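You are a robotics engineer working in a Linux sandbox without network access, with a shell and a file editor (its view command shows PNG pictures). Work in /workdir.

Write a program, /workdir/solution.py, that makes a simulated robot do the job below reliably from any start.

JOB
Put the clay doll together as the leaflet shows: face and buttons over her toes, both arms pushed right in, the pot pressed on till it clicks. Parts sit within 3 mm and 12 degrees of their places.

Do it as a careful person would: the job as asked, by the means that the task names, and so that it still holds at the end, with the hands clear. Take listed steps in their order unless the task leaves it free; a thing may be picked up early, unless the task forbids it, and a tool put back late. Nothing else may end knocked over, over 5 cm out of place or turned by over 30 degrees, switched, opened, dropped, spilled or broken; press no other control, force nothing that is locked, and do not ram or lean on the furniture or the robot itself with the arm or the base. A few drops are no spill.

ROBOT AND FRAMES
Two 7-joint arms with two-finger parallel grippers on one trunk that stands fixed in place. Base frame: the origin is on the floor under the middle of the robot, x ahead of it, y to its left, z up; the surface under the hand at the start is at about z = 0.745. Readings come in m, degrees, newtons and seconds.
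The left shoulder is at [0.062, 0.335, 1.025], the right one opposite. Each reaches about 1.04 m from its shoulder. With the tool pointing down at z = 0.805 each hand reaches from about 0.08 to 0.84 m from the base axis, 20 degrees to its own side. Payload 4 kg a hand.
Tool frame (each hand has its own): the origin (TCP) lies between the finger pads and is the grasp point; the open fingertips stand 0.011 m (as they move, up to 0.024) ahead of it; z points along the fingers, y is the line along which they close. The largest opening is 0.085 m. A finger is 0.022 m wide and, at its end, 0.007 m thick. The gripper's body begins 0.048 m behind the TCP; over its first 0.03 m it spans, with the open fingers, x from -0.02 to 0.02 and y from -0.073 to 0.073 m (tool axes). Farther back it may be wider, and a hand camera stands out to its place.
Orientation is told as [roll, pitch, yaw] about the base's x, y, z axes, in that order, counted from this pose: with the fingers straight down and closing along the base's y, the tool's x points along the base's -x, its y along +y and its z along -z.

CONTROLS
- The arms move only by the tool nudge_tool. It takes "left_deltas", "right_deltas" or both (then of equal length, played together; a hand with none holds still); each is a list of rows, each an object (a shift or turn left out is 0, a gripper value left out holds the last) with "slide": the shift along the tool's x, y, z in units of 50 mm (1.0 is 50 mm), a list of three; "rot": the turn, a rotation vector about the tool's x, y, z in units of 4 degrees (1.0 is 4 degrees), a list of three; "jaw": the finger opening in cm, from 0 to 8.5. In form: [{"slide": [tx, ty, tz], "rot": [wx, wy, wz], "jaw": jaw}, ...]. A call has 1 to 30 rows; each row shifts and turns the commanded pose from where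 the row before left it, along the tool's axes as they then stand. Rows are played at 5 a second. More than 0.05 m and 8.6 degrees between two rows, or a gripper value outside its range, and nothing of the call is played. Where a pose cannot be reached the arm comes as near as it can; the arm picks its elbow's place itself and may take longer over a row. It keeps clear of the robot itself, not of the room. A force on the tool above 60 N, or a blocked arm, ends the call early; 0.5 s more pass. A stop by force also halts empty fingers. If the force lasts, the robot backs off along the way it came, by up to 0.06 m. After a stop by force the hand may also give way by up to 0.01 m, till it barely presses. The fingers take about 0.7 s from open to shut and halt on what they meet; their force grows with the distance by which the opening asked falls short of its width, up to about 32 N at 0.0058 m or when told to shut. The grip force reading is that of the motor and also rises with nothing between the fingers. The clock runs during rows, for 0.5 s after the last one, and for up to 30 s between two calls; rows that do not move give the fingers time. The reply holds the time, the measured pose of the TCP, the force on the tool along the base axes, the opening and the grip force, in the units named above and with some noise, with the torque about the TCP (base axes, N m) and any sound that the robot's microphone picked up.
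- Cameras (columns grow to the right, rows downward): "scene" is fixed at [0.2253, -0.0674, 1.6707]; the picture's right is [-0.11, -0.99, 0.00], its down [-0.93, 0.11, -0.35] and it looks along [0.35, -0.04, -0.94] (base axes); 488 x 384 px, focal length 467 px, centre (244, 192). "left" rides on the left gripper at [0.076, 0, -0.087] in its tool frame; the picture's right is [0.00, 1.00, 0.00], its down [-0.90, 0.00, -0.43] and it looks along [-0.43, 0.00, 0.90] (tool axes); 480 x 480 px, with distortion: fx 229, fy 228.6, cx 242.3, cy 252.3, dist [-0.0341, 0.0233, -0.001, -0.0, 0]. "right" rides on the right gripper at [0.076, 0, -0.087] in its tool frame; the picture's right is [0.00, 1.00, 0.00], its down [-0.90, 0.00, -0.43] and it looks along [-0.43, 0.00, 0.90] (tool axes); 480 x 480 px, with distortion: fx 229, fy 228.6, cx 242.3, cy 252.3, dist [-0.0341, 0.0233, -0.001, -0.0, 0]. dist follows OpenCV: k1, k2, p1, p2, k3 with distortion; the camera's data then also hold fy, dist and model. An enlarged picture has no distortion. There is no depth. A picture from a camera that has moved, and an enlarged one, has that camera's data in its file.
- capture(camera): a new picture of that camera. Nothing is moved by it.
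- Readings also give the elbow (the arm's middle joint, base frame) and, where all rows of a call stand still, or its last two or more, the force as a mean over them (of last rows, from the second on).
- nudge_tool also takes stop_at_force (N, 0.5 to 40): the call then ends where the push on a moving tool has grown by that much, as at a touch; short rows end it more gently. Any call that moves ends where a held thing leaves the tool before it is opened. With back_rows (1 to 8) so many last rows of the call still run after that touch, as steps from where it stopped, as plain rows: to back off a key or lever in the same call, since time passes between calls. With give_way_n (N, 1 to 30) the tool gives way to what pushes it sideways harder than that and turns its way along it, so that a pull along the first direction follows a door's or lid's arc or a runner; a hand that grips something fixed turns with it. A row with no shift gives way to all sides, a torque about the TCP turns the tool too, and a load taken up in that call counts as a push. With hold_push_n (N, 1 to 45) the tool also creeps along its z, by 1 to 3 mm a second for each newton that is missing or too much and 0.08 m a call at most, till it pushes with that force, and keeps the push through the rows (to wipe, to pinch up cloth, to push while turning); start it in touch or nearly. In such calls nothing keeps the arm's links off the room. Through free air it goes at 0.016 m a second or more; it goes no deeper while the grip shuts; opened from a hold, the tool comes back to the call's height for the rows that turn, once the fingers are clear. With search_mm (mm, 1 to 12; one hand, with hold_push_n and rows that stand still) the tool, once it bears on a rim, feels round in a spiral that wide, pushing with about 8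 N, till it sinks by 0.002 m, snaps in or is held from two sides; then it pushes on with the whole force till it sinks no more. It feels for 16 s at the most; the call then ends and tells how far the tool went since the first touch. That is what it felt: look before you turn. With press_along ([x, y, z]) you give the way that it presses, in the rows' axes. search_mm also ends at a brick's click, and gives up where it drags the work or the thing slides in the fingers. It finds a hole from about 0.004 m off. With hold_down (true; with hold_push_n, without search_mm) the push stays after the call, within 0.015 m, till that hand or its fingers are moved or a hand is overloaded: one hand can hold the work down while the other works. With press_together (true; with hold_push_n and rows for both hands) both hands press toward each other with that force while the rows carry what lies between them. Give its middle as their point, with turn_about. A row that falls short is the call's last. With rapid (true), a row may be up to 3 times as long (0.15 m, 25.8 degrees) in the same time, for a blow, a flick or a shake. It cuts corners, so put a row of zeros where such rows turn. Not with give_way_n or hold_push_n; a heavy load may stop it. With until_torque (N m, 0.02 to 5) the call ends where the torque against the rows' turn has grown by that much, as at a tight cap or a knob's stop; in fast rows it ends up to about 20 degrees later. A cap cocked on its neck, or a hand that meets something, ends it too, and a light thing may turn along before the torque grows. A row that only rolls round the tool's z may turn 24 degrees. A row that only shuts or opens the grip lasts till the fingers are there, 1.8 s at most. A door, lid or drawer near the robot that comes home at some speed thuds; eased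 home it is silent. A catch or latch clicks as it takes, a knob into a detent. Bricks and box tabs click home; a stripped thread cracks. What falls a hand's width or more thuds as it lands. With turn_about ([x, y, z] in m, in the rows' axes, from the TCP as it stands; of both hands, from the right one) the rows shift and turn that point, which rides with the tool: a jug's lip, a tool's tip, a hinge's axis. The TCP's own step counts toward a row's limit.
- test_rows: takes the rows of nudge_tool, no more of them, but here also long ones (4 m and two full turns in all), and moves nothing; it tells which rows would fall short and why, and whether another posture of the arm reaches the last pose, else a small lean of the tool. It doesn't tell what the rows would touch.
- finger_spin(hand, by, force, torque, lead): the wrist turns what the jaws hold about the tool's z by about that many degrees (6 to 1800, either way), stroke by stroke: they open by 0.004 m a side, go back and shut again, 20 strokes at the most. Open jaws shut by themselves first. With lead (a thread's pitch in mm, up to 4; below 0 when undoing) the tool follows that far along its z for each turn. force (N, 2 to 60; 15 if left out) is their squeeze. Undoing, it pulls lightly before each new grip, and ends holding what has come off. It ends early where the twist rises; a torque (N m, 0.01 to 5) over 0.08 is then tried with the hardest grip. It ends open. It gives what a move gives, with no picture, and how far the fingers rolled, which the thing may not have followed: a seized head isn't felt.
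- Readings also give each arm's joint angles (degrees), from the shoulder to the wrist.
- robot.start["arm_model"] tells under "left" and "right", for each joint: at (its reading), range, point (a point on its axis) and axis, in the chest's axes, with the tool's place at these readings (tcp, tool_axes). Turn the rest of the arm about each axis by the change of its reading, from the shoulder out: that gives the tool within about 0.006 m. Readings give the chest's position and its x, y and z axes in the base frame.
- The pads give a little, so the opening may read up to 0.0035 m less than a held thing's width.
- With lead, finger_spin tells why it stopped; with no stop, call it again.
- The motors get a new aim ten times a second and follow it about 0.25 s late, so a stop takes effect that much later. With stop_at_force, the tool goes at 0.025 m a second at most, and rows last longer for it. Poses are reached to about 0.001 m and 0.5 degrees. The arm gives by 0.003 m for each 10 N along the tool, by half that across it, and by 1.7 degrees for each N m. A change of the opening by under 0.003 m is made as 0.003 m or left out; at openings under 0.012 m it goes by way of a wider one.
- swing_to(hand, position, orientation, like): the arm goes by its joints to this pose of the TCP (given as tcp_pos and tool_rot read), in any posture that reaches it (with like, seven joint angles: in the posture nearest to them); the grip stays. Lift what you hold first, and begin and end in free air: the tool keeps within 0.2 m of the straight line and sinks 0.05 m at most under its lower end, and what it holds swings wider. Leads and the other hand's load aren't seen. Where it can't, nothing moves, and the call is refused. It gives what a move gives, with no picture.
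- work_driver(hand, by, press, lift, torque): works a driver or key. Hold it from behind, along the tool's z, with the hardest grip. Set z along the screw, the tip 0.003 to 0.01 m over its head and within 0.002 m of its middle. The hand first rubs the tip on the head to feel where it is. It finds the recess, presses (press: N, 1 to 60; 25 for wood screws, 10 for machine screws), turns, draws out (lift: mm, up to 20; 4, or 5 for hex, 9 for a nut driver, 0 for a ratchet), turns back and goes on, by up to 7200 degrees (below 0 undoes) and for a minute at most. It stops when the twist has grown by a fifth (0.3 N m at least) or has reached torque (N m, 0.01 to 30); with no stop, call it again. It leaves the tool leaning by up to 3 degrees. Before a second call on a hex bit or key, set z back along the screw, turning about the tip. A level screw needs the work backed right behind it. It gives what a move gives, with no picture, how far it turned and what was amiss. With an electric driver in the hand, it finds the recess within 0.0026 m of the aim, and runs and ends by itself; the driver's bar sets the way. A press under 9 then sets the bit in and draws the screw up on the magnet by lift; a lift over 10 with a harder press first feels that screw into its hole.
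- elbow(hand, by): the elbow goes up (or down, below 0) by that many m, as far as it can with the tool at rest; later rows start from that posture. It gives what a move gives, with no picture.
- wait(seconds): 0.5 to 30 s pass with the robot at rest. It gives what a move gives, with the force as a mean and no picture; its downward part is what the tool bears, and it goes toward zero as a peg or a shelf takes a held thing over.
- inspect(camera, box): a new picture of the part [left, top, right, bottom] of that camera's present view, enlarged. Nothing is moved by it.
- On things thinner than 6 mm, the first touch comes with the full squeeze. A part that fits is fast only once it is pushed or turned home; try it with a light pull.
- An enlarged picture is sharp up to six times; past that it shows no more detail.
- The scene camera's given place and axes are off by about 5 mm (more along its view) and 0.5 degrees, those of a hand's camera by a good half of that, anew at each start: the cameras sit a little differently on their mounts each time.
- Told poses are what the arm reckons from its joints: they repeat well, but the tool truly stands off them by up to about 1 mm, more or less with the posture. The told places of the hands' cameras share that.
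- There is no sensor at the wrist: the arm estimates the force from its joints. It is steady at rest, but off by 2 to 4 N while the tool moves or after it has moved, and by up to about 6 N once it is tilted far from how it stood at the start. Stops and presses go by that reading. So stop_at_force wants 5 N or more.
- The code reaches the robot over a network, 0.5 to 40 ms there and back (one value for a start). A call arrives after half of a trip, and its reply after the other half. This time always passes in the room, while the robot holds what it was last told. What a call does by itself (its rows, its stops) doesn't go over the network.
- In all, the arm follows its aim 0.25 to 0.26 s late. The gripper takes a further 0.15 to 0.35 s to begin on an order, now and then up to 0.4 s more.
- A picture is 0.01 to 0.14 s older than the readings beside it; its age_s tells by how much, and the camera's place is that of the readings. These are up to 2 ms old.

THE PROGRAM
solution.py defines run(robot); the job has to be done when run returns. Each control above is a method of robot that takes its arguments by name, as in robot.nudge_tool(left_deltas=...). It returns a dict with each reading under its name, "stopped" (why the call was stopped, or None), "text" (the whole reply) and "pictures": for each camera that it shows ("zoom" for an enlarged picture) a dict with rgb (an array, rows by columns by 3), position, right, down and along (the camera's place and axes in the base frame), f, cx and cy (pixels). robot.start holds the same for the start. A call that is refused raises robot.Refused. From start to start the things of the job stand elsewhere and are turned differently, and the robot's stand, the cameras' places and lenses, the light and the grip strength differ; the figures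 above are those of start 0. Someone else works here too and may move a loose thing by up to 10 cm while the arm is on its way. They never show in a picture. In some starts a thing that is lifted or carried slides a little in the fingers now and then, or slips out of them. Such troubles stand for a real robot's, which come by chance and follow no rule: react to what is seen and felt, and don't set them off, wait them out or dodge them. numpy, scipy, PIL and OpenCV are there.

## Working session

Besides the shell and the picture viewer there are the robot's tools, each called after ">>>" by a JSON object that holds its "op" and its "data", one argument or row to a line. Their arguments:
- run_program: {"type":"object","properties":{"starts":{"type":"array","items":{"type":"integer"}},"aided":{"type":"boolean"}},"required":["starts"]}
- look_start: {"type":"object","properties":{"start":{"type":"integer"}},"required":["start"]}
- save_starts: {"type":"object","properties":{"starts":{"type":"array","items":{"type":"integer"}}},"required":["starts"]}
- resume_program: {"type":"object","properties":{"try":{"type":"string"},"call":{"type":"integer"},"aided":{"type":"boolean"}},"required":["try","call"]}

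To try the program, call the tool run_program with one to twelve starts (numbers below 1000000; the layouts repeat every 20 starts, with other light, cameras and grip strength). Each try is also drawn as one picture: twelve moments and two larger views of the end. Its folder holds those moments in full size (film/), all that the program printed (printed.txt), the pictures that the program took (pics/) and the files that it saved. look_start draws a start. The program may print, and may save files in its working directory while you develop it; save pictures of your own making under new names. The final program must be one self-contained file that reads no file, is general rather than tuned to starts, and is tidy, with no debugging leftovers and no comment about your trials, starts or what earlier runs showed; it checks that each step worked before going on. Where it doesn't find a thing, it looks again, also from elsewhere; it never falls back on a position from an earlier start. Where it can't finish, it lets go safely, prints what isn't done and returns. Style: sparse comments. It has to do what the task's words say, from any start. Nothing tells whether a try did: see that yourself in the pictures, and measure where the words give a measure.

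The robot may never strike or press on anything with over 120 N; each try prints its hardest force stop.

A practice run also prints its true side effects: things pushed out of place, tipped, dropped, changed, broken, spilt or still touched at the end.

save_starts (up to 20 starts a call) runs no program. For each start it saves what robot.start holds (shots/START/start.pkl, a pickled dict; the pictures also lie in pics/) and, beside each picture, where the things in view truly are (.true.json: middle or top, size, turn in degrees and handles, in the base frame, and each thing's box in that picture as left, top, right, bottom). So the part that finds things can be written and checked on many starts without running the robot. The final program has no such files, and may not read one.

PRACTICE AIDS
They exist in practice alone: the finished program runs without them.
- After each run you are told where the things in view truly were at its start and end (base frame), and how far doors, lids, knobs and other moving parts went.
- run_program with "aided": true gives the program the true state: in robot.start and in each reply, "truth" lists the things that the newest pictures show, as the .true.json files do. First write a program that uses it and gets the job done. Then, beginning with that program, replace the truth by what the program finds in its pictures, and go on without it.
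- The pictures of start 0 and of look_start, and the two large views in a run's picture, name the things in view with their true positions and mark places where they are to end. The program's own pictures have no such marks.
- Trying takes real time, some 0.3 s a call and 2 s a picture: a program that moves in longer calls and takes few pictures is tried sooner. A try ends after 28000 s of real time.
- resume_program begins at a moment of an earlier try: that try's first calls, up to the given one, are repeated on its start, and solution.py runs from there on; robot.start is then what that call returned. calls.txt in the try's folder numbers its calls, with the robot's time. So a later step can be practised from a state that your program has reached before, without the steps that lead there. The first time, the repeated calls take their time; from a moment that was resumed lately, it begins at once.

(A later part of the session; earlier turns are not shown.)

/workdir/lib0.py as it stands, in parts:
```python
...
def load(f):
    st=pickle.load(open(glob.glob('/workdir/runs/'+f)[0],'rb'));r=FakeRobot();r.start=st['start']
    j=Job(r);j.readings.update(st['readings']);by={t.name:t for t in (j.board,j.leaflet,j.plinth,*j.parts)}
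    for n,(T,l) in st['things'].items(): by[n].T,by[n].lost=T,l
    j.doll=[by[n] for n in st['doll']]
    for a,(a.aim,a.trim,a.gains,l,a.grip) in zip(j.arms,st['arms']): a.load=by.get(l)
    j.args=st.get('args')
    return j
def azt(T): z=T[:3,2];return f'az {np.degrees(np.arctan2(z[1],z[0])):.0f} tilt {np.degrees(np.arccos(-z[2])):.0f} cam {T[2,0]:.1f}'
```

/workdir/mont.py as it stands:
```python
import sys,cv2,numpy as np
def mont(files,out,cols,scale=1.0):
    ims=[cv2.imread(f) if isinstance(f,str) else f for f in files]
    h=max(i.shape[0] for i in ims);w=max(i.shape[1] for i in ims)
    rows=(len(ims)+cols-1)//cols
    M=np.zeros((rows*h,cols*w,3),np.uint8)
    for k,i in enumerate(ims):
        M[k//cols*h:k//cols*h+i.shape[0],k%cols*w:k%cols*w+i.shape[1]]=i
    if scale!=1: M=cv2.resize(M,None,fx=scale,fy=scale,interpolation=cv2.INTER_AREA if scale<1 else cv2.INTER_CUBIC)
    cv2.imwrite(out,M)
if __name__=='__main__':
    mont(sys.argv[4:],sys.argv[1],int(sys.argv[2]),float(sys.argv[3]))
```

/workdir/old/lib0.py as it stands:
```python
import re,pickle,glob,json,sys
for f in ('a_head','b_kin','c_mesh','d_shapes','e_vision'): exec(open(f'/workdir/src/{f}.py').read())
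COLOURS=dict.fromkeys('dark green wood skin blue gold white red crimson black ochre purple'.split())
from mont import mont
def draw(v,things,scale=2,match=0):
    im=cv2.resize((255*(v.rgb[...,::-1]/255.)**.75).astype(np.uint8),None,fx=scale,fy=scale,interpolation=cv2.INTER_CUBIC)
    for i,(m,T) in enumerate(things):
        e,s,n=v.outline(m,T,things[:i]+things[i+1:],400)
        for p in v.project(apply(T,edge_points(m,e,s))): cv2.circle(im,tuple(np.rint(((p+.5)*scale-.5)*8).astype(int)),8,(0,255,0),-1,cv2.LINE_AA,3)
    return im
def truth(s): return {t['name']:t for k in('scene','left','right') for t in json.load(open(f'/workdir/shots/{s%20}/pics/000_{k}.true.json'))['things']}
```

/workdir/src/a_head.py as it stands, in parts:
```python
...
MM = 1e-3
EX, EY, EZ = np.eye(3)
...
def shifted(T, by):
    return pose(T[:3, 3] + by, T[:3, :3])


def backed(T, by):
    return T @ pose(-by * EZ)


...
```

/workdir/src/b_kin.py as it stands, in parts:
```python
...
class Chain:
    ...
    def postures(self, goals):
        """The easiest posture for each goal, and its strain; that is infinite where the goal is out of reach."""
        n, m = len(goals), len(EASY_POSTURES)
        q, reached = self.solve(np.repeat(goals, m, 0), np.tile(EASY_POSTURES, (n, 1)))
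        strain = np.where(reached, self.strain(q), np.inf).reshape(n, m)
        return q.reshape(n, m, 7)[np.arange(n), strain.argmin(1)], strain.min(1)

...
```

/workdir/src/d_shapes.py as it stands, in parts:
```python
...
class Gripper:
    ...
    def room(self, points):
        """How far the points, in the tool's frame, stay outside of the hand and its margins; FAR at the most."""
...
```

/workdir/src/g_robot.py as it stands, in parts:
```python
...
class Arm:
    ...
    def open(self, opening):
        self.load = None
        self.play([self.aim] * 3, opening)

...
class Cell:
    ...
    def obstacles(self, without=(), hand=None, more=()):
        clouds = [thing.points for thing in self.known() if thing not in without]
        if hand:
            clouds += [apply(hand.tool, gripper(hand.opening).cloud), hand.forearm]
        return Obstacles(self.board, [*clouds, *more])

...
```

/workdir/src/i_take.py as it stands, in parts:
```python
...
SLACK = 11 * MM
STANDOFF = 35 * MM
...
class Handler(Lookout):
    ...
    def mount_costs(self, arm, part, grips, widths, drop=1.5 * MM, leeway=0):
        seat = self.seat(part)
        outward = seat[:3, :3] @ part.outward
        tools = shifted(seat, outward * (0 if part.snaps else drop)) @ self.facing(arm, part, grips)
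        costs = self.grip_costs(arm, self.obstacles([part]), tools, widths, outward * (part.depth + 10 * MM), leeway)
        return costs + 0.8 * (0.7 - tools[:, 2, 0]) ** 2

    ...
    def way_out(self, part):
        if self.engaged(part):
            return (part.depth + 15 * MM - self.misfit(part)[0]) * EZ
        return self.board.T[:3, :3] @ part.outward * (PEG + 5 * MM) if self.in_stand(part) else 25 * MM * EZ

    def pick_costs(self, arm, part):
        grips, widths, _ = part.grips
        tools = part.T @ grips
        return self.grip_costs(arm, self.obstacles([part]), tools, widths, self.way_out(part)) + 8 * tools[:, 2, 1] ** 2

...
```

```bash
cd /workdir && cat src/d_shapes.py; ./tb 029_start3 16 14
```

```text
# Sizes are in mm. A part's origin is the middle of its underside (an arm's: the root of its peg); she faces -x.
HOLE = 3.3
BOARD = np.array([125, 270, 10]) * MM
FAR = 25 * MM
SOCKET = np.array([0, 16.5, 21.75])
SEATS = {"skirt": (50, 125), "bodice": (50, 205), "necklace": (-55, 125), "belt": (-55, 205),
         "head": (-55, -120), "pad": (-55, -205), "pot": (50, -120)}
ROD_SHOULDER, ROD_TIP, PEG = 153 * MM, 160 * MM, 10 * MM


def make_plinth():
    disc = lathe([(0, 0), (38, 0), (40, 1.5), (40, 11.1), (38.1, 14), (0, 14)], 48)
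    rod = lathe([(-3, 14), (-3, 152.2), (-2.15, 153), (2.15, 153), (2.15, 159), (1.1, 160), (0, 160)], 16)
    toes = [(ball((-33.7, y, 15.6), (4.8, 4.6, 4.3), 16), "skin") for y in (-7, 7)]
    return Mesh((disc, "green"), (rod, "wood"), *toes)


def make_skirt():
    wall = smooth([(28.2, 0), (28.1, 10), (26.7, 20), (23.7, 30), (19.5, 40), (13.6, 50)], 13)
    grid = lathe([(-HOLE, 50), (-HOLE, 0), *wall, (-HOLE, 50)], 72)
    pleats = np.cos(12 * np.arctan2(grid[2, :, 1], grid[2, :, 0])) * smooth([0.8, 0.3, 0], 13)[:, None]
    grid[2:-1, :, :2] *= 1 + (pleats / wall[:, :1])[..., None]
    return Mesh((grid, ["dark"] + ["blue"] * 14))


def make_ring(radius, height, colour, trim):
    wall = [(radius - 1.5, 0), (radius, 1.5), (radius, height - 1.5), (radius - 1.5, height)]
    return Mesh((lathe([(-HOLE, height), (-HOLE, 0), *wall, (-HOLE, height)]), ["dark"] + [colour] * 5), *trim)


def make_bodice():
    wall = [*smooth([(13.75, 0), (15.55, 9), (16.6, 18), (16.85, 24.9)], 8), (13.05, 32)]
    grid = lathe([(-HOLE, 32), (-HOLE, 0), *wall, (-HOLE, 32)])
    grid[2:-1, :, 0] *= 0.77
    socket = lathe([(-2.83, SOCKET[1]), (0, SOCKET[1] + 1)], 4)
    sockets = [(socket @ turn(EX, a).T + SOCKET[2] * EZ, "dark") for a in (-90, 90)]
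    buttons = [(ball((-x, 0, 6 + 6 * k), 1.6), "gold") for k, x in enumerate((11.6, 12.05, 12, 11.65))]
    return Mesh((grid, ["dark"] + ["crimson"] * 10), *sockets, *buttons)


def make_head():
    flat = np.arccos(17 / 19.25)
    a = np.linspace(np.pi - flat, flat, 15)
    girth = 19.05 * np.sin(a) - 0.6 * (a < 0.9)
    skull = lathe([(-HOLE, 34), (-HOLE, 0), *zip(girth, 17 + 19.25 * np.cos(a)), (-HOLE, 34)])
    ring = lathe([(1, 0)], 48)[0]
    hairline = np.interp(np.degrees(np.arccos(-ring[:, 0])), [0, 30, 60, 82.5, 105, 180], [42, 57, 79, 116, 119, 135])
    a = np.radians(np.linspace(hairline, 30.3, 12))[..., None]
    hair = 19.8 * np.sin(a) * ring + (16.7 + 19.1 * np.cos(a)) * EZ
    pearls = [(ball([19.1, 0, 14] + 8.2 * turn(EX, 22.5 * k) @ EY, 1.4, 8), "white") for k in range(16)]
    return Mesh((skull, ["dark"] + ["skin"] * 16), (hair, "black"), (ball((21.5, 0, 14), 7.35, 20), "black"), *pearls)


def make_pot():
    belly = smooth([(7.9, 0), (13.4, 5), (14.85, 11), (13.15, 17), (8.85, 21.35)], 11)
    profile = [(0, 8), (2.4, 8), (2.4, 0), *belly, (10.65, 25), (8.35, 25), (0, 25)]
    return Mesh((lathe(profile), ["dark"] * 2 + ["ochre"] * 13 + ["skin"]))


def make_arm(side, knots, bangle):
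    line, fine = smooth(knots, 14), smooth(knots, 201)
    along = turn(EX, -90 * side).T
    sleeve = lathe([(0, 0), (5.1, 0), (6.5, 2.5), (6.9, 6), (6.05, 9), (3.5, 12), (0, 12.8)], 24) @ along
    peg = lathe([(0, -10), (-1.6, -10), (-2.5, -9), (-2.5, 0)], 4) @ along
    return Mesh((sleeve, "crimson"), (peg, "wood"), (tube(line, np.linspace(4.3, 3.65, 14)), "skin"),
                (tube(fine[list(bangle)], [4.4, 4.4]), "gold"), (ball(line[-1], 4.4, 16), "skin"))


def make_board():
    rings = [(125, 270, -10), (125, 270, 0), (119, 264, 0), (0, 0, 0)]
    slab = np.array([[(x, y, z), (-x, y, z), (-x, -y, z), (x, -y, z)] for x, y, z in rings], float)
    seat = lathe([(8, 0), (8, 8), (2, 8), (2, 17), (0, 17)], 20)
    seats = [(seat + (*spot, 0), "wood") for spot in SEATS.values()]
    return Mesh((slab, ["wood", "wood", "purple"]), (block((41, -213, 0), (59, -187, 56.6)), "wood"), *seats)


def make_leaflet():
    """Origin: the middle of its foot."""
    return Mesh((block((0, -210, 0), (3, 210, 297)) @ turn(EY, 28).T + 2 * EZ, "white"))


def make_finger():
    """Origin: the middle of the pad's end; y points out of the grip."""
    a = np.radians(np.linspace(0, 90, 5))
    side = np.vstack([[10.9, 0, -37.3], np.stack([6.2 + 4.7 * np.cos(a), 0 * a, 4.7 * (np.sin(a) - 1)], 1)])
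    rim = np.vstack([side * [-1, 1, 1], side[::-1]])
    middle = 0 * rim + rim.mean(0)
    return Mesh((np.array([middle, rim, rim + 6.6 * EY, middle + 6.6 * EY]), "black"))


def fingertip(opening):
    """How far the fingers' ends stand ahead of the TCP."""
    return np.sqrt(0.0575 ** 2 - (opening / 2 - 0.0056) ** 2) - 0.0331


class Gripper:
    """The hand at one opening, as prisms with rounded corners in the tool's frame; it is alike on both sides."""

    def __init__(self, opening):
        w, t = opening / MM / 2, fingertip(opening) / MM
        pad = [((-11, w, t - 37.3), (11, w + 6.6, t), 1, 0)]
        finger = [((-8, w + 6.6, t - 45), (8, w + 13.5, t - 5), 1, 0), ((-15, w - 1, -48), (15, w + 35, t - 38), 1, 0),
                  ((-20, w / 2 + 3.5, -48), (20, w + 14, t - 42), 1, 0)]
        body = [((-20, -74, -80), (20, 74, -47), 1, 0), ((-20, -64, -100), (20, 64, -80), 1, 0),
                ((-39, -39, -135), (39, 39, -95), 2, 39), ((-48, -48, -260), (48, 48, -135), 2, 48),
                ((-68, -68, -365), (68, 68, -260), 2, 68), ((-54, -22, -122), (-28, 22, -81), 1, 0),
                ((62, -17, -120), (102, 17, -80), 1, 12), ((30, -8, -135), (75, 8, -105), 1, 0),
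                ((30, -48, -170), (75, 48, -138), 1, 0)]

        low, high, axes, radii = zip(*pad, *finger, *body)
        low, high, radii = np.array(low) * MM, np.array(high) * MM, np.array(radii) * MM
        alongs = np.eye(3)[list(axes)]
        middles, halves = (low + high) / 2, (high - low) / 2 - (1 - alongs) * radii[:, None]
        self.middles, self.halves = (np.float32(values.T[..., None]) for values in (middles, halves))
        self.axes, self.radii, self.margins = np.array(axes), radii, np.repeat([0.3, 1, 3, 5], [1, 1, 2, len(body)]) * MM
        pieces = []
        a = np.radians([1, 45, 89] + np.arange(0, 360, 90)[:, None]).reshape(-1, 1)
        for middle, half, along, radius in zip(middles, halves, alongs, radii):
            out = np.cos(a) * EX + np.sin(a) * np.cross(along, EX)
            ring = (half * np.sign(out) + radius * out)[::1 if radius else 3]
            ends = np.array([0 * ring - half * along, ring - half * along, ring + half * along, 0 * ring + half * along])
            pieces += [((middle * [1, side, 1] + ends) / MM, "black") for side in ((1, -1) if middle[1] else (1,))]
        self.mesh = Mesh(*pieces)
        self.cloud = np.vstack([Mesh(*pieces[:4]).cloud(3 * MM), Mesh(*pieces[4:]).cloud(14 * MM)])

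    def room(self, points):
        """How far the points, in the tool's frame, stay outside of the hand and its margins; FAR at the most."""
        x, y, z = points[:, 0], np.abs(points[:, 1]), points[:, 2]
        near = (z < 0.025 + FAR) & (y < 0.08 + FAR) & (np.abs(x) < np.where(z < -0.05, 0.105, 0.025) + FAR)
        d = np.abs(np.float32([x[near], y[near], z[near]])[:, None] - self.middles) - self.halves
        k, n = np.nonzero(d.max(0) < FAR + (self.radii + self.margins)[:, None])
        across = outside(d[0, k, n], d[3 - self.axes[k], k, n]) - self.radii[k]
        return (outside(across, d[self.axes[k], k, n]) - self.margins[k]).min(initial=FAR)


def outside(a, b):
    """The signed distance from a corner region, given those from its two sides."""
    return np.where((a > 0) & (b > 0), np.sqrt(a * a + b * b), np.maximum(a, b))


@lru_cache(None)
def gripper_in_mm(opening):
    return Gripper(opening * MM)


def gripper(opening):
    return gripper_in_mm(round(opening / MM))
[535 758s] out 0.8 push 3.3 miss [0.2 -0. -0.] 0.0 F [-1.2 0.8 3.6] 
[536 759s] out 0.8 push 1.7 miss [0.2 -0. -0.] 0.0 F [-0.9 1. 1.9] 
[539 766s] travel right [450. -270. 1040.] az 75 tilt 20 cam 0.3 [-20. 10. -16. 100. -18. 67. 86.] [-13. 1. -16. -1. 4. -1. -3.] [0.]
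[541 778s] travel left [507.85 16.52 963.73] az 0 tilt 55 cam -0.8 [44. 29. -19. 118. 95. 53. 44.] [-9. 2. -13. -0. 2. 7. 1.] [0.1]
[542 778s] present 0.86 0.90 plinth [578.09 16.36 754.18] [-0.07 0.01 0.38] d[0.1 -0.54 -0.82] yaw 0.0 tilt 0
[543 778s] present 0.93 0.54 pot [578.06 16.57 906.48] [-0.02 0.27 0.33] d[0.12 -0.42 -1.02] yaw 247.0 tilt 0
[543 778s] SEAT pot True [0. 0.06 0.27]
[543 778s] === SAVED pot
[543 778s] GRASP raised arm left az -87 tilt 26 axis [-1. 0. -0.02] centre in tool [10.68 -0.89 19.97]
[547 797s] travel left [625.38 -131.79 873.65] az -87 tilt 26 cam 0.4 [17. 62. -38. 52. 14. 57. 52.] [1. -1. 5. 0. -5. -1. 2.] [0.]
[548 797s] present 0.76 0.66 raised arm [627.95 -171.62 802.47] [-1.89 0.01 -0.07] d[-0.03 -0.61 -0.67] yaw 0.0 tilt 2
[550 799s] present 0.72 0.64 raised arm [628.1 -171.79 803.27] [-1.89 0.02 -0.07] d[0.11 -0.78 0.13] yaw 0.0 tilt 2
[555 805s] shut 0.0083 [-0.9 -0.1 -0.3]
[566 812s] present 0.84 0.70 raised arm [629.18 -157.09 805.48] [0.85 -1.68 -1.28] d[-0.49 -1.36 1.63] yaw -2.0 tilt 2
[568 820s] travel right [469.92 33.32 920.84] az 0 tilt 45 cam -0.7 [47. 33. -22. 110. 81. 52. 54.] [-9. 3. -13. 0. 4. 7. -1.] [0.2]
[569 820s] present 0.91 0.94 plinth [578.01 16.66 753.59] [-0.08 0.01 0.19] d[0.02 -0.23 -1.41] yaw 0.0 tilt 0
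[570 820s] TROUBLE in travel : there is no room for the left hand
[572 821s] present 0.84 0.67 raised arm [629.05 -157.16 805.95] [0.91 -1.81 -1.73] d[-0.64 -1.46 2.1] yaw -2.0 tilt 2
[574 824s] travel right [469.9 33.63 920.25] az 0 tilt 45 cam -0.7 [47. 33. -22. 110. 81. 52. 54.] [-9. 3. -13. -0. 4. 7. -1.] [0.2]
[575 824s] present 0.91 0.92 plinth [578.23 16.46 753.76] [-0.08 0.01 0.36] d[0.24 -0.42 -1.24] yaw 0.0 tilt 0
[576 824s] TROUBLE in travel : there is no room for the left hand
[578 825s] present 0.85 0.70 raised arm [629.02 -157.2 806.11] [0.92 -1.88 -2.08] d[-0.66 -1.5 2.27] yaw -2.0 tilt 2
[580 828s] travel right [470.07 33.44 920.42] az 0 tilt 45 cam -0.7 [47. 33. -22. 110. 81. 52. 54.] [-9. 3. -13. -0. 4. 7. -1.] [0.2]
[581 828s] present 0.93 0.94 plinth [578.21 16.54 753.78] [-0.09 0.01 0.18] d[0.23 -0.33 -1.22] yaw 0.0 tilt 0
[582 828s] TROUBLE in travel : there is no room for the left hand
[584 829s] present 0.85 0.71 raised arm [628.99 -157.17 806.11] [0.96 -1.88 -2.23] d[-0.68 -1.48 2.27] yaw -2.0 tilt 2
[586 832s] travel right [470.11 33.53 920.43] az 0 tilt 45 cam -0.7 [47. 33. -22. 110. 81. 52. 54.] [-9. 3. -13. -0. 4. 7. -1.] [0.2]
[587 832s] present 0.93 0.93 plinth [578.25 16.52 753.75] [-0.1 0.01 0.26] d[0.26 -0.34 -1.25] yaw 0.0 tilt 0
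[588 832s] TROUBLE in travel : there is no room for the left hand
[590 833s] present 0.87 0.69 raised arm [628.96 -157.19 806.1] [0.94 -1.83 -2.16] d[-0.7 -1.49 2.26] yaw -2.0 tilt 2
[592 835s] travel right [470.12 33.52 920.4] az 0 tilt 45 cam -0.7 [47. 33. -22. 110. 81. 52. 54.] [-9. 3. -13. -0. 4. 7. -1.] [0.2]
```

```bash
cd /workdir && ./tb 029_start7 14 12; echo ......; grep -c TROUBLE runs/029_start7/log.txt; grep TROUBLE runs/029_start7/log.txt | cut -c1-150
```

```text
[345 483s] travel right [423.51 -86.6 929.2] az 0 tilt 35 cam -0.6 [31. 17. -26. 126. 70. 38. 67.] [-9. 2. -12. -1. 2. 5. -2.] [0.26]
[346 483s] present 0.84 0.91 plinth [477.9 -84.38 754.96] [-0.04 0.01 -0.19] d[-0.08 0.67 -0.04] yaw 0.0 tilt 0
[347 483s] present 0.73 0.94 necklace [477.89 -84.3 859.04] [0.23 0.46 -0.13] d[-0.08 0.68 0.54] yaw 0.0 tilt 0
[347 483s] SEAT necklace True [0.08 0.04 0.53]
[347 483s] === SAVED necklace
[348 493s] travel right [450. -270. 1040.] az 75 tilt 20 cam 0.3 [-19. 10. -14. 100. -19. 67. 87.] [-14. 2. -17. -0. 4. -1. -4.] [0.]
[348 493s] GRASP head left az -68 tilt 31 axis [0.71 -0.71 -0.] centre in tool [-4.44 3.43 20.58]
[350 501s] travel left [612.96 -199.58 810.5] az -68 tilt 31 cam 0.3 [34. 58. -8. 64. -16. 31. -10.] [-12. 6. -28. -1. 45. 1. -29.] [0.11]
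[351 501s] present 0.84 0.79 head [604.64 -223.18 754.43] [-54.83 12.55 -82.65] d[0.3 -0.21 0.93] yaw -66.0 tilt 56
[353 502s] present 0.83 0.73 head [604.46 -223.4 754.45] [-54.83 12.53 -82.67] d[0.12 -0.43 0.96] yaw -66.0 tilt 56
[358 509s] shut 0.0364 [-0.7 1.2 3.8]
[361 512s] present 0.81 0.63 head [604.55 -222.5 779.15] [-54.32 12.49 -82.67] d[1.12 -0.56 0.78] yaw -66.0 tilt 56
[364 520s] travel right [528.58 -271. 934.97] az 105 tilt 65 cam -0.9 [-17. 54. 8. 76. -52. 101. -35.] [-14. 2. -28. -1. 15. -11. -11.] [0.]
[365 520s] present 0.84 0.76 plinth [477.9 -85.3 754.44] [-0.04 0.02 0.24] d[-0.07 -0.25 -0.56] yaw 0.0 tilt 0
[366 520s] TROUBLE in travel : the left hand has no free way
[368 522s] present 0.85 0.57 head [604.84 -222.51 780.08] [-54.6 12.29 -82.53] d[0.47 -0.49 1.67] yaw -66.0 tilt 56
[370 525s] travel right [528.6 -271.91 934.44] az 105 tilt 65 cam -0.9 [-17. 54. 8. 76. -52. 101. -35.] [-14. 2. -28. -1. 15. -11. -12.] [0.]
[371 525s] present 0.86 0.78 plinth [477.98 -85.07 754.51] [-0.04 0.02 0.1] d[0.01 -0.01 -0.49] yaw 0.0 tilt 0
[372 525s] TROUBLE in travel : the left hand has no free way
[374 526s] present 0.81 0.59 head [604.79 -222.49 780.11] [-54.72 12.22 -82.45] d[0.44 -0.43 1.68] yaw -66.0 tilt 56
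[376 529s] travel right [528.69 -271.67 934.51] az 105 tilt 65 cam -0.9 [-17. 54. 8. 76. -52. 101. -35.] [-14. 2. -28. -1. 15. -11. -12.] [0.]
[377 529s] present 0.87 0.81 plinth [478.03 -85.01 754.51] [-0.04 0.03 0.06] d[0.08 0.05 -0.49] yaw 0.0 tilt 0
[378 529s] TROUBLE in travel : the left hand has no free way
[380 530s] present 0.81 0.62 head [604.82 -222.5 780.14] [-54.7 12.29 -82.33] d[0.48 -0.42 1.71] yaw -66.0 tilt 56
[382 533s] travel right [528.76 -271.61 934.51] az 105 tilt 65 cam -0.9 [-17. 54. 8. 76. -52. 101. -35.] [-14. 2. -28. -1. 15. -11. -12.] [0.]
[383 533s] present 0.88 0.78 plinth [478.03 -85.05 754.5] [-0.05 0.04 0.07] d[0.08 0.01 -0.5] yaw 0.0 tilt 0
[384 533s] TROUBLE in travel : the left hand has no free way
......
8
[366 520s] TROUBLE in travel : the left hand has no free way
[372 525s] TROUBLE in travel : the left hand has no free way
[378 529s] TROUBLE in travel : the left hand has no free way
[384 533s] TROUBLE in travel : the left hand has no free way
[390 537s] TROUBLE in travel : the left hand has no free way
[396 541s] TROUBLE in travel : the left hand has no free way
[402 545s] TROUBLE in travel : the left hand has no free way
[408 549s] TROUBLE in travel : the left hand has no free way
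```

```bash
cd /workdir && ./tb 029_start16 24 22; echo ......; grep TROUBLE runs/029_start16/log.txt | cut -c1-150
```

```text
[113 163s] out 136.3 push -1.2 miss [0.2 -0.2 -0.] 0.1 F [-1.5 0.5 -3.3] 
[114 164s] out 136.1 push -1.2 miss [0.1 -0.2 -0.] 0.1 F [-1.6 0.3 -3.3] 
[115 165s] out 134.7 push -0.7 miss [0.1 -0.5 -0.] 0.1 F [-1.3 0.8 -2.8] 
[116 165s] out 133.5 push 0.7 miss [-0. 1. 0.] 0.1 F [-0.5 0.4 -1.5] 
[117 166s] out 125.3 push -0.5 miss [0.2 0.4 0.] 0.2 F [-1.1 -0.8 -2.7] 
[118 168s] out 117.9 push 0.0 miss [0.5 0. -0.] 0.1 F [-2.3 0.6 -2.1] 
[119 169s] out 109.2 push -0.4 miss [-0.2 0.2 0.] 0.2 F [-2.2 -0.4 -2.5] 
[120 170s] out 101.6 push 1.6 miss [-0. 0.1 0.] 0.1 F [-0.2 0.3 -0.6] 
[121 171s] out 92.8 push 1.3 miss [-0.1 -0.4 -0.] 0.2 F [-1.1 0.7 -0.8] 
[122 172s] out 85.6 push 0.6 miss [0.4 0. -0.] 0.1 F [-1.1 1.3 -1.5] 
[123 173s] out 77.2 push -0.2 miss [-0.2 -0.1 0.] 0.2 F [-2.6 -0.1 -2.3] 
[124 174s] out 69.5 push 0.3 miss [-0.1 0.2 0.] 0.1 F [-0.1 -0.8 -1.9] 
[125 176s] out 60.9 push 0.8 miss [-0.1 0. 0.] 0.2 F [-0.8 0.2 -1.4] 
[126 177s] out 53.1 push 1.5 miss [-0.3 0.5 0.] 0.1 F [-1.1 0.3 -0.6] 
[127 178s] out 45.2 push 2.0 miss [-0.2 -0.2 0.] 0.2 F [-2. -1.2 -0.2] 
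[128 179s] out 37.5 push 0.1 miss [-0.3 -0.4 -0.] 0.2 F [-2.4 0. -2.] 
[129 180s] out 28.8 push 1.1 miss [-0.1 -0.1 0.] 0.1 F [-2.3 1.2 -1.] 
[130 181s] out 21.0 push 0.8 miss [0.5 0. -0.] 0.1 F [-0.7 0.5 -1.4] 
[131 182s] out 12.9 push -0.2 miss [0.1 0.5 0.] 0.1 F [-1.7 -1. -2.4] 
[132 183s] out 5.2 push 0.0 miss [-0.4 0.1 0.] 0.2 F [-2.7 0.4 -2.1] 
[133 184s] out 1.4 push 0.9 miss [-0.1 -0.1 0.] 0.1 F [-1.9 0.2 -1.2] 
[137 195s] travel left [450. 270. 1040.] az -75 tilt 20 cam 0.3 [-25. 11. -22. 100. -17. 67. 86.] [-7. 1. -10. -0. 3. -0. -3.] [0.]
[141 209s] travel right [438.31 -56.34 847.84] az 0 tilt 35 cam -0.6 [33. 34. -28. 125. 91. 43. 45.] [-3. 1. -5. 0. 1. 3. -0.] [0.05]
[142 209s] ABSENT 0.42 0.40 plinth [478.45 -133.95 754.32] [0.01 0.01 0.01] d[0.46 1.04 -0.68] yaw 0.0 tilt 0
[142 209s] TROUBLE in check_seat : the doll isn't where it was
[142 209s] >>> FIND_DOLL
[143 214s] travel right [450. -270. 1040.] az 75 tilt 20 cam 0.3 [-30. 11. -27. 100. -16. 66. 84.] [-3. 0. -4. -0. 1. -0. -1.] [0.]
[147 220s] travel right [405.44 -130.26 913.51] az 0 tilt 15 cam -0.3 [4. 20. -42. 119. 37. 41. 110.] [0. -0. 1. -0. -1. -0. 1.] [0.]
[149 220s] present 0.65 0.45 plinth [478.21 -132.93 753.87] [0.02 0.01 0.46] d[1.22 1.04 -1.13] yaw 1.0 tilt 0
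[150 226s] travel right [450. -270. 1040.] az 75 tilt 20 cam 0.3 [-29. 11. -27. 100. -16. 66. 84.] [-4. 0. -4. -0. 1. -0. -1.] [0.]
[152 233s] travel right [438.53 -54.3 847.1] az 0 tilt 35 cam -0.6 [32. 34. -30. 125. 92. 44. 44.] [-2. 1. -3. -0. -0. 2. 1.] [0.05]
[153 233s] ABSENT 0.44 0.40 plinth [477.76 -133.08 754.1] [0.02 0.01 1.1] d[0.77 0.89 -0.9] yaw 1.0 tilt 0
[153 233s] TROUBLE in check_seat : the doll isn't where it was
[153 233s] >>> FIND_DOLL
[154 239s] travel right [450. -270. 1040.] az 75 tilt 20 cam 0.3 [-31. 12. -29. 100. -15. 66. 83.] [-2. 0. -2. -0. 0. 0. -1.] [0.]
[158 244s] travel right [399.68 -134.2 912.77] az 0 tilt 15 cam -0.3 [1. 20. -45. 120. 38. 41. 109.] [3. -1. 4. 0. -2. -1. 2.] [0.]
[160 244s] present 0.61 0.40 plinth [473.04 -130.97 753.76] [-0.03 -0.01 -177.87] d[1.05 0.99 -1.24] yaw 7.0 tilt 0
[161 250s] travel right [450. -270. 1040.] az 75 tilt 20 cam 0.3 [-32. 12. -30. 100. -15. 66. 83.] [-1. -0. -1. 0. 0. -0. -1.] [0.]
[162 256s] travel right [565.35 -134.6 839.19] az 120 tilt 45 cam -0.7 [-1. 59. -3. 67. -36. 81. -46.] [-10. 3. -21. -1. 17. -5. -11.] [0.]
[163 256s] ABSENT 0.38 0.33 plinth [471.99 -131.43 753.88] [-0.03 -0.01 -177.81] d[0. 0.52 -1.12] yaw 7.0 tilt 0
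[163 256s] TROUBLE in check_seat : the doll isn't where it was
[163 256s] >>> FIND_DOLL
[164 263s] travel right [450. -270. 1040.] az 75 tilt 20 cam 0.3 [-32. 12. -30. 100. -15. 66. 83.] [-1. 0. -1. 0. 0. 0. -0.] [0.]
[168 268s] travel right [399.41 -130. 912.67] az 0 tilt 15 cam -0.3 [2. 20. -44. 119. 38. 41. 108.] [2. -1. 3. 0. -2. -1. 2.] [0.]
[170 268s] present 0.58 0.42 plinth [473.04 -131.16 753.78] [-0.05 -0.01 -179.49] d[1.05 0.78 -1.22] yaw 7.0 tilt 0
[171 274s] travel right [450. -270. 1040.] az 75 tilt 20 cam 0.3 [-31. 12. -30. 100. -15. 66. 83.] [-1. 0. -2. 0. 0. -0. -0.] [0.]
[172 280s] travel right [565.33 -134.81 839.2] az 120 tilt 45 cam -0.7 [-1. 59. -4. 67. -36. 81. -47.] [-9. 2. -20. -1. 16. -5. -10.] [0.]
......
[142 209s] TROUBLE in check_seat : the doll isn't where it was
[153 233s] TROUBLE in check_seat : the doll isn't where it was
[163 256s] TROUBLE in check_seat : the doll isn't where it was
[173 280s] TROUBLE in check_seat : the doll isn't where it was
[184 305s] TROUBLE in check_seat : the doll isn't where it was
[194 329s] TROUBLE in check_seat : the doll isn't where it was
[204 354s] TROUBLE in check_seat : the doll isn't where it was
[214 378s] TROUBLE in check_seat : the doll isn't where it was
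```

```bash
cd /workdir && ls runs/029_start16/d01[4-6]*; ./py mont.py /tmp/a.png 3 1 runs/029_start16/d0142* runs/029_start16/d0149* runs/029_start16/d0163*; ./lg 029_start16 0 110 | grep -E "present|ABSENT|trim" | head -30
```

```text
runs/029_start16/d0142_027_plinth.jpg
runs/029_start16/d0149_028_plinth.jpg
runs/029_start16/d0153_029_plinth.jpg
runs/029_start16/d0160_030_plinth.jpg
runs/029_start16/d0163_031_plinth.jpg
[10 29s] trim left [-1.21 -0.04 4.61] [0.01 -0.02 -0.01] [0.85 0.78 0.85 0.84 0.91 0.87]
[16 35s] trim right [-1.92 1.41 -1.62] [-0.01 -0.02 0.01] [0.81 0.55 0.67 0.81 0.73 0.83]
[55 76s] present 0.91 0.88 plinth [478.25 -134.84 754.25] [-0. 0. 0.22] d[0.25 0.16 -0.75] yaw 0.0 tilt 0
[55 76s] present 0.85 0.89 skirt [528.26 -9.66 762.25] [-0. 0. 0.1] d[0.26 0.34 -0.75] yaw 0.0 tilt 0
[55 76s] present 0.89 0.82 belt [423.03 70.33 762.25] [-0. 0. -0.24] d[0.03 0.33 -0.75] yaw 0.0 tilt 0
[55 76s] present 0.70 0.86 bodice [528.2 70.36 762.25] [-0. 0. -0.23] d[-0.09 0.36 -0.75] yaw 0.0 tilt 0
[55 76s] present 0.87 0.97 necklace [423.04 -9.8 762.25] [-0. 0. -0.05] d[0.04 0.2 -0.25] yaw 0.0 tilt 0
[55 76s] ABSENT 0.06 0.17 head [423.84 -254.66 762.25] [-0. 0. 0.1] d[-15.31 13.35 6.25] yaw -37.0 tilt 137
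[55 76s] present 0.92 0.81 pad [424.07 -339.87 762.25] [-0. 0. 0.25] d[1.07 0.13 -0.25] yaw 0.0 tilt 0
[55 76s] ABSENT 0.02 0.00 pot [528.84 -254.48 762.25] [-0. 0. 0.1] d[-63.16 -10.48 7.75] yaw 44.0 tilt 0
[55 76s] present 0.71 0.79 raised arm [528.95 -321.48 801.75] [-1.9 0. 0.1] d[0.94 -0.47 -1.39] yaw 0.0 tilt 2
[55 76s] present 0.75 0.82 lowered arm [529. -347.48 801.75] [1.9 0. 0.1] d[2.3 1.35 -0.02] yaw 0.0 tilt 2
[55 76s] trim left [-0.9 0.32 4.49] [0.22 -0.19 -0.05]
[55 76s] trim right [-1.39 1.4 -1.61] [-0.02 -0.23 0.17]
[62 88s] present 0.67 0.72 head [441.24 -281.49 784.3] [134.04 -2.69 145.46] d[-0.28 -0.36 -0.28] yaw -37.0 tilt 137
[70 106s] present 0.95 0.66 pot [591.52 -243.45 754.32] [0.11 -0.31 172.42] d[-0.41 0.56 -0.18] yaw 44.0 tilt 0
[76 127s] present 0.94 0.78 skirt [527.87 -10.2 762.58] [0.04 -0.02 0.1] d[-0.14 -0.22 -0.42] yaw 0.0 tilt 0
[78 128s] present 0.87 0.51 skirt [528.11 -10.06 762.82] [0.07 -0.02 0.09] d[0.1 -0.09 -0.18] yaw 0.0 tilt 0
[84 136s] present 0.81 0.76 skirt [528.52 -10.74 787.84] [0.36 -0.29 0.56] d[0.39 -0.9 -0.16] yaw 0.0 tilt 0
[87 143s] present 0.89 0.87 plinth [477.83 -134.29 753.75] [0. 0. -0.33] d[-0.17 0.71 -1.25] yaw 0.0 tilt 0
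[93 146s] present 0.85 0.85 skirt [478.52 -79.09 924.49] [0.45 0.45 -0.66] d[-0.29 -0.29 -0.51] yaw 0.0 tilt 0
[93 146s] present 0.88 0.84 skirt [478.58 -79.72 924.63] [-0.4 0.27 -0.47] d[-0.3 -0.55 -0.37] yaw 0.0 tilt 0
[99 152s] present 0.84 0.79 skirt [477.17 -134.66 918.5] [0.04 0.01 -0.04] d[0.17 -0.68 -0.5] yaw 0.0 tilt 0
[99 152s] present 0.86 0.80 skirt [477.09 -134.81 918.5] [-0.05 0.08 0.29] d[0.13 -0.78 -0.5] yaw 0.0 tilt 0
```

View /tmp/a.png

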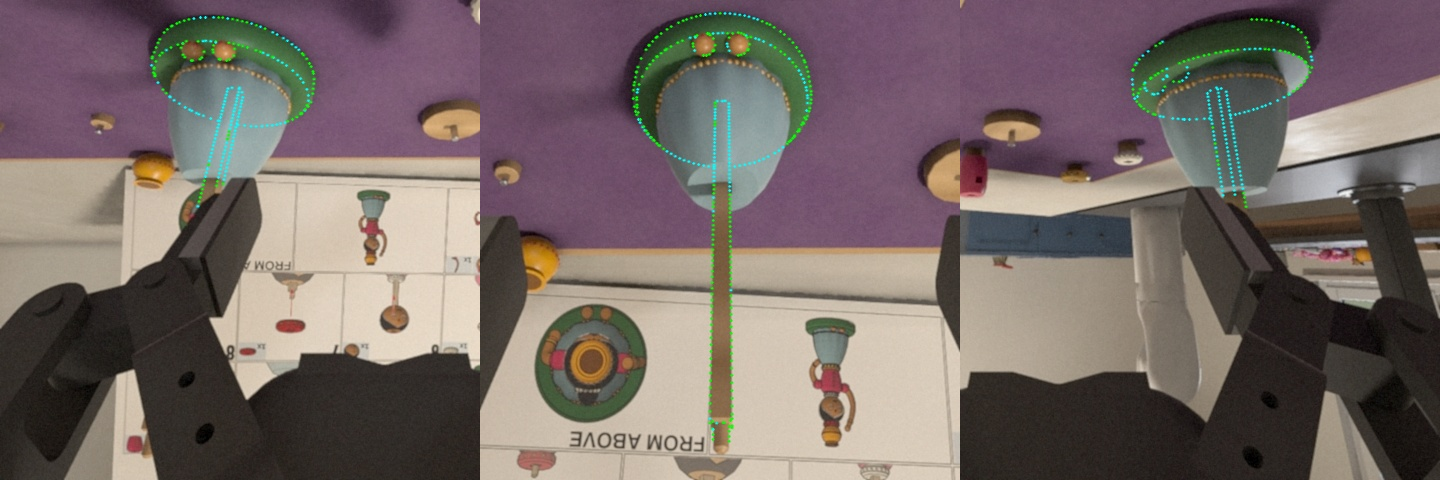

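```bash
cd /workdir && ./lg 029_start10 0 9999 | grep -E "pot|leaflet" | head -12; ls runs/029_start10/ | grep -E "pot|state"; ./py mont.py /tmp/a.png 1 1 $(ls runs/029_start10/d*pot.jpg | tail -1); grep -h -E "FIND_DOLL" -A4 runs/018*/log.txt runs/018*/printed.txt 2>/dev/null | cut -c1-170 | head
```

```text
[21 24s] board [627.17 -34.16 753.68] [-0. 0. -0.01] d[-0.83 0.84 -1.02] yaw 0.0 tilt 0 leaflet [812.17 43.84 745.] [0. 0. -3.] 
[55 67s] ABSENT 0.03 0.00 pot [678.14 -154.12 762.59] [0. 0. -0.] d[-88.86 30.88 15.09] yaw 183.0 tilt 34
[55 67s] leaflet [812.17 43.84 745.] [0. 0. -3.] d[-22.89 1.12 -0.59] yaw -2.0 tilt 0
[68 92s] sightings pot [[760. -187.5 762.5]
[74 104s] present 0.91 0.82 pot [762.7 -178.92 747.49] [-27.17 -21.18 -174.47] d[0.25 0.78 -2.14] yaw 183.0 tilt 34
[455 647s] TROUBLE in put_on : there is no way to take the pot
Trying again: there is no way to take the pot.
[455 647s] TROUBLE in put_on : there is no way to take the pot
Trying again: there is no way to take the pot.
[455 647s] TROUBLE in put_on : there is no way to take the pot
Trying again: there is no way to take the pot.
[455 647s] TROUBLE in put_on : there is no way to take the pot
d0055_010_pot.jpg
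d0074_016_pot.jpg
state_147.pkl
state_210.pkl
state_278.pkl
state_337.pkl
state_400.pkl
state_455.pkl
state_74.pkl
[810 1018s] >>> FIND_DOLL
[814 1030s]   travel left [ 450.  270. 1040.] az -75 tilt 20 cam 0.3 [-18.  10. -13. 100. -19.  67.  88.] [-15.   1. -19.  -0.   5.  -1.  -5.] [0.]
[815 1033s]   travel right [ 450. -270. 1040.] az 75 tilt 20 cam 0.3 [-36.  13. -35. 100. -14.  66.  82.] [ 3. -1.  4. -0. -1.  0.  1.] [0.]
[819 1040s]   travel left [ 467.23 -113.38  899.13] az -30 tilt 25 cam -0.4 [ 33.  37. -30.  94.  48.  37. 121.] [-0.  0. -1. -0.  1.  1. -1.] [0.09]
[821 1040s] present 0.83 0.92 plinth [ 547.79 -159.03  755.75] [ 0.01  0.04 -3.44] TRUE d[-1.16 -1.04  0.75] yaw -3.0 tilt 0
```

View /tmp/a.png

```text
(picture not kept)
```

```bash
cd /workdir && grep TROUBLE runs/029_start17/log.txt | cut -c1-120 | head -3; ./tb 029_start17 14 2 1; echo ....; ./tb 029_start17 14 2 2
```

```text
[319 453s] TROUBLE in carry_out : the necklace won't line up
[392 547s] TROUBLE in carry_out : the head has turned in the fingers
[403 554s] TROUBLE in carry_out : the head has turned in the fingers
[299 438s] present 0.91 0.88 plinth [626.87 -34.69 755.24] [0.06 0.02 0.46] d[-1.1 0.24 0.24] yaw 0.0 tilt 0
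[301 441s] travel left [619.56 8.03 950.57] az -88 tilt 37 cam 0.6 [1. 46. -24. 72. -22. 54. 85.] [-5. 2. -10. 0. 9. -2. -6.] [0.]
[305 441s] present 0.83 0.61 necklace [621.53 2.29 926.58] [-0.11 -0.4 0.04] d[0.51 1.29 -0.92] yaw 0.0 tilt 2
[305 441s] present 0.85 0.61 necklace [621.53 2.29 926.45] [-0.13 -0.54 -0.06] d[0.5 1.3 -1.05] yaw 0.0 tilt 2
[305 441s] REL [-6.88 35.76 68.49] [-0.19 -0.57 -0.16] doll 0.1 d[0.44 1.64 -1.08] yaw 0.0 tilt 0
[311 447s] present 0.86 0.63 necklace [628.93 -33.16 917.37] [-2.34 -1.48 0.63] d[0.83 0.98 -1.14] yaw 1.0 tilt 1
[311 447s] present 0.86 0.63 necklace [628.93 -33.15 917.32] [-2.36 -1.52 0.53] d[0.84 1. -1.18] yaw 1.0 tilt 1
[311 447s] REL [0.43 0.42 59.44] [-2.42 -1.55 0.42] doll 0.1 d[0.46 1.52 -1.12] yaw 0.0 tilt 0
[315 450s] present 0.75 0.52 necklace [629.07 -33.71 918.26] [-2.19 -1.05 0.1] d[0. 1.42 -1.24] yaw 0.0 tilt 1
[315 450s] present 0.79 0.53 necklace [629.08 -33.75 918.95] [-2.27 -1.17 0.39] d[0. 1.39 -0.56] yaw 0.0 tilt 1
[315 450s] REL [0.64 -0.35 60.38] [-2.33 -1.19 0.18] doll 0.2 d[0.39 1.69 -0.43] yaw 0.0 tilt 0
[319 453s] present 0.77 0.56 necklace [628.18 -33.32 918.4] [1.44 0.05 0.19] d[0.19 1.6 -1.1] yaw 0.0 tilt 3
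[319 453s] present 0.83 0.62 necklace [628.09 -33.22 918.6] [3.1 1.1 0.32] d[0.16 1.59 -0.91] yaw 0.0 tilt 3
[319 453s] REL [-0.34 0.17 60.19] [3.03 1.08 0.21] doll 0.1 d[0.4 1.7 -0.59] yaw 0.0 tilt 0
[319 453s] TROUBLE in carry_out : the necklace won't line up
[321 455s] present 0.86 0.45 necklace [628.25 -33.1 918.17] [3.03 0.07 0.2] d[0.26 1.71 -0.34] yaw 0.0 tilt 3
[323 459s] travel right [592.61 -96.47 949.29] az 60 tilt 55 cam -0.8 [8. 32. 8. 112. -92. 48. -46.] [-19. 2. -26. -1. 5. -13. 1.] [0.]
....
[366 507s] SEAT necklace True [0.02 0.17 0.2]
[366 507s] === SAVED necklace
[366 507s] GRASP head right az -8 tilt 8 axis [0.71 -0.71 -0.] centre in tool [2.78 3.43 14.83]
[370 519s] travel right [369.94 165.08 809.99] az -8 tilt 8 cam -0.1 [54. 50. -15. 78. 24. 54. 52.] [-10. 5. -21. -1. 19. 7. -12.] [1.76]
[371 519s] present 0.79 0.84 head [384.95 155.63 750.1] [-36.03 23.89 75.37] d[-0.19 0.84 -0.3] yaw 93.0 tilt 43
[373 521s] present 0.76 0.81 head [384.81 155.5 750.18] [-36.07 23.88 75.11] d[-0.29 0.74 -0.23] yaw 93.0 tilt 43
[378 527s] shut 0.0373 [-0.5 -1.1 5.5]
[381 531s] present 0.77 0.84 head [385.15 155.36 773.97] [-33.77 28.44 78.99] d[-1.03 0.96 0.08] yaw 97.0 tilt 43
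[383 540s] travel left [647.12 35.98 949.02] az -105 tilt 55 cam -0.8 [4. 59. -2. 52. -52. 86. -67.] [-8. 2. -24. -0. 19. -7. -7.] [0.]
[384 540s] present 0.90 0.90 plinth [627.49 -33.26 753.92] [0.08 0.03 0.19] d[-0.47 1.63 -1.08] yaw 0.0 tilt 0
[388 547s] travel right [576.67 -60.03 951.53] az 37 tilt 37 cam 0.6 [13. 25. -14. 108. -11. 12. 27.] [-16. 4. -22. -0. 48. 2. -44.] [0.77]
[392 547s] present 0.67 0.83 head [582.91 -54.54 922.48] [-0.22 0.49 -0.04] d[-0.09 -0.48 0.44] yaw 0.0 tilt 0
[392 547s] present 0.67 0.83 head [582.85 -54.59 922.6] [-0.31 0.61 -0.78] d[-0.11 -0.57 0.55] yaw 0.0 tilt 0
[392 547s] REL [-45.24 -19.41 56.54] [-0.4 0.58 -1.21] doll 0.4 d[-0.1 0.28 0.06] yaw 0.0 tilt 0
[392 547s] TROUBLE in carry_out : the head has turned in the fingers
[394 550s] present 0.81 0.85 head [583.21 -54.53 921.53] [-0.1 0.04 0.25] d[0.08 -0.48 -0.47] yaw 0.0 tilt 0
[396 552s] travel left [646.59 35.4 949.89] az -105 tilt 55 cam -0.8 [4. 59. -2. 52. -52. 86. -67.] [-9. 2. -24. -0. 19. -7. -8.] [0.]
```

```bash
cd /workdir && cat > /tmp/t1.py <<'E'
exec(open('/workdir/lib0.py').read())
j=load('029_start10/state_455.pkl');p=j.parts[6];G,W,Rk=p.grips;ob=j.obstacles([p]);way=j.way_out(p)
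print(len(G))
for arm in j.arms:
    c=j.pick_costs(arm,p);print(arm.name,np.isfinite(c).sum())
    tools=p.T@G
    ok=[k for k,T in enumerate(tools) if T[2,2]<0 and min(ob.room(T,W[k]),ob.room(T,W[k]+SLACK),ob.room(backed(T,STANDOFF),W[k]+SLACK))>0]
    s=arm.chain.postures(tools[ok])[1];print(len(ok),np.isfinite(s).sum())
    for k,x in list(zip(ok,s))[::max(1,len(ok)//14)]: print('  ',azt(tools[k]),x,c[k],tools[k][:3,1])
    m=j.mount_costs(arm,p,G,W);print('mount',np.isfinite(m).sum(),np.isfinite(m+c).sum())
j=load('029_start17/state_392.pkl');a=j.arms[1];p=a.load
for drop in (1,3,8):
    seat=j.seat(p);T=shifted(seat,drop*MM*EZ)@a.grip;ob=j.obstacles([p])
    print(azt(T),[round(ob.room(X,w)*1000,1) for X,w in((T,a.opening),(T,a.opening+SLACK),(backed(T,STANDOFF/2),a.opening+SLACK),(backed(T,STANDOFF),a.opening+SLACK))],[ (np.degrees(q[0]).round(),s) for q,s in (a.chain.postures(X[None]) for X in (T,shifted(T,(p.depth+.01)*EZ)))])
E
./py /tmp/t1.py
```

```text
2160
left 0
0 0
mount 1008 0
right 0
0 0
mount 1008 0
az 38 tilt 37 cam 0.6 [np.float64(8.2), np.float64(12.8), np.float64(18.7), np.float64(20.8)] [(array([  2.,  39., -32., 102.,  54.,  12., -30.]), array([inf])), (array([ -2.,  34., -37.,  98.,  35.,  19., -12.]), array([0.43]))]
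az 38 tilt 37 cam 0.6 [np.float64(9.5), np.float64(14.0), np.float64(18.6), np.float64(21.4)] [(array([  2.,  39., -32., 102.,  53.,  12., -29.]), array([inf])), (array([ -2.,  34., -37.,  98.,  35.,  19., -12.]), array([0.42]))]
az 38 tilt 37 cam 0.6 [np.float64(13.1), np.float64(17.0), np.float64(18.7), np.float64(22.4)] [(array([  1.,  38., -32., 102.,  51.,  12., -27.]), array([inf])), (array([ -2.,  34., -37.,  98.,  34.,  20., -11.]), array([0.37]))]
```

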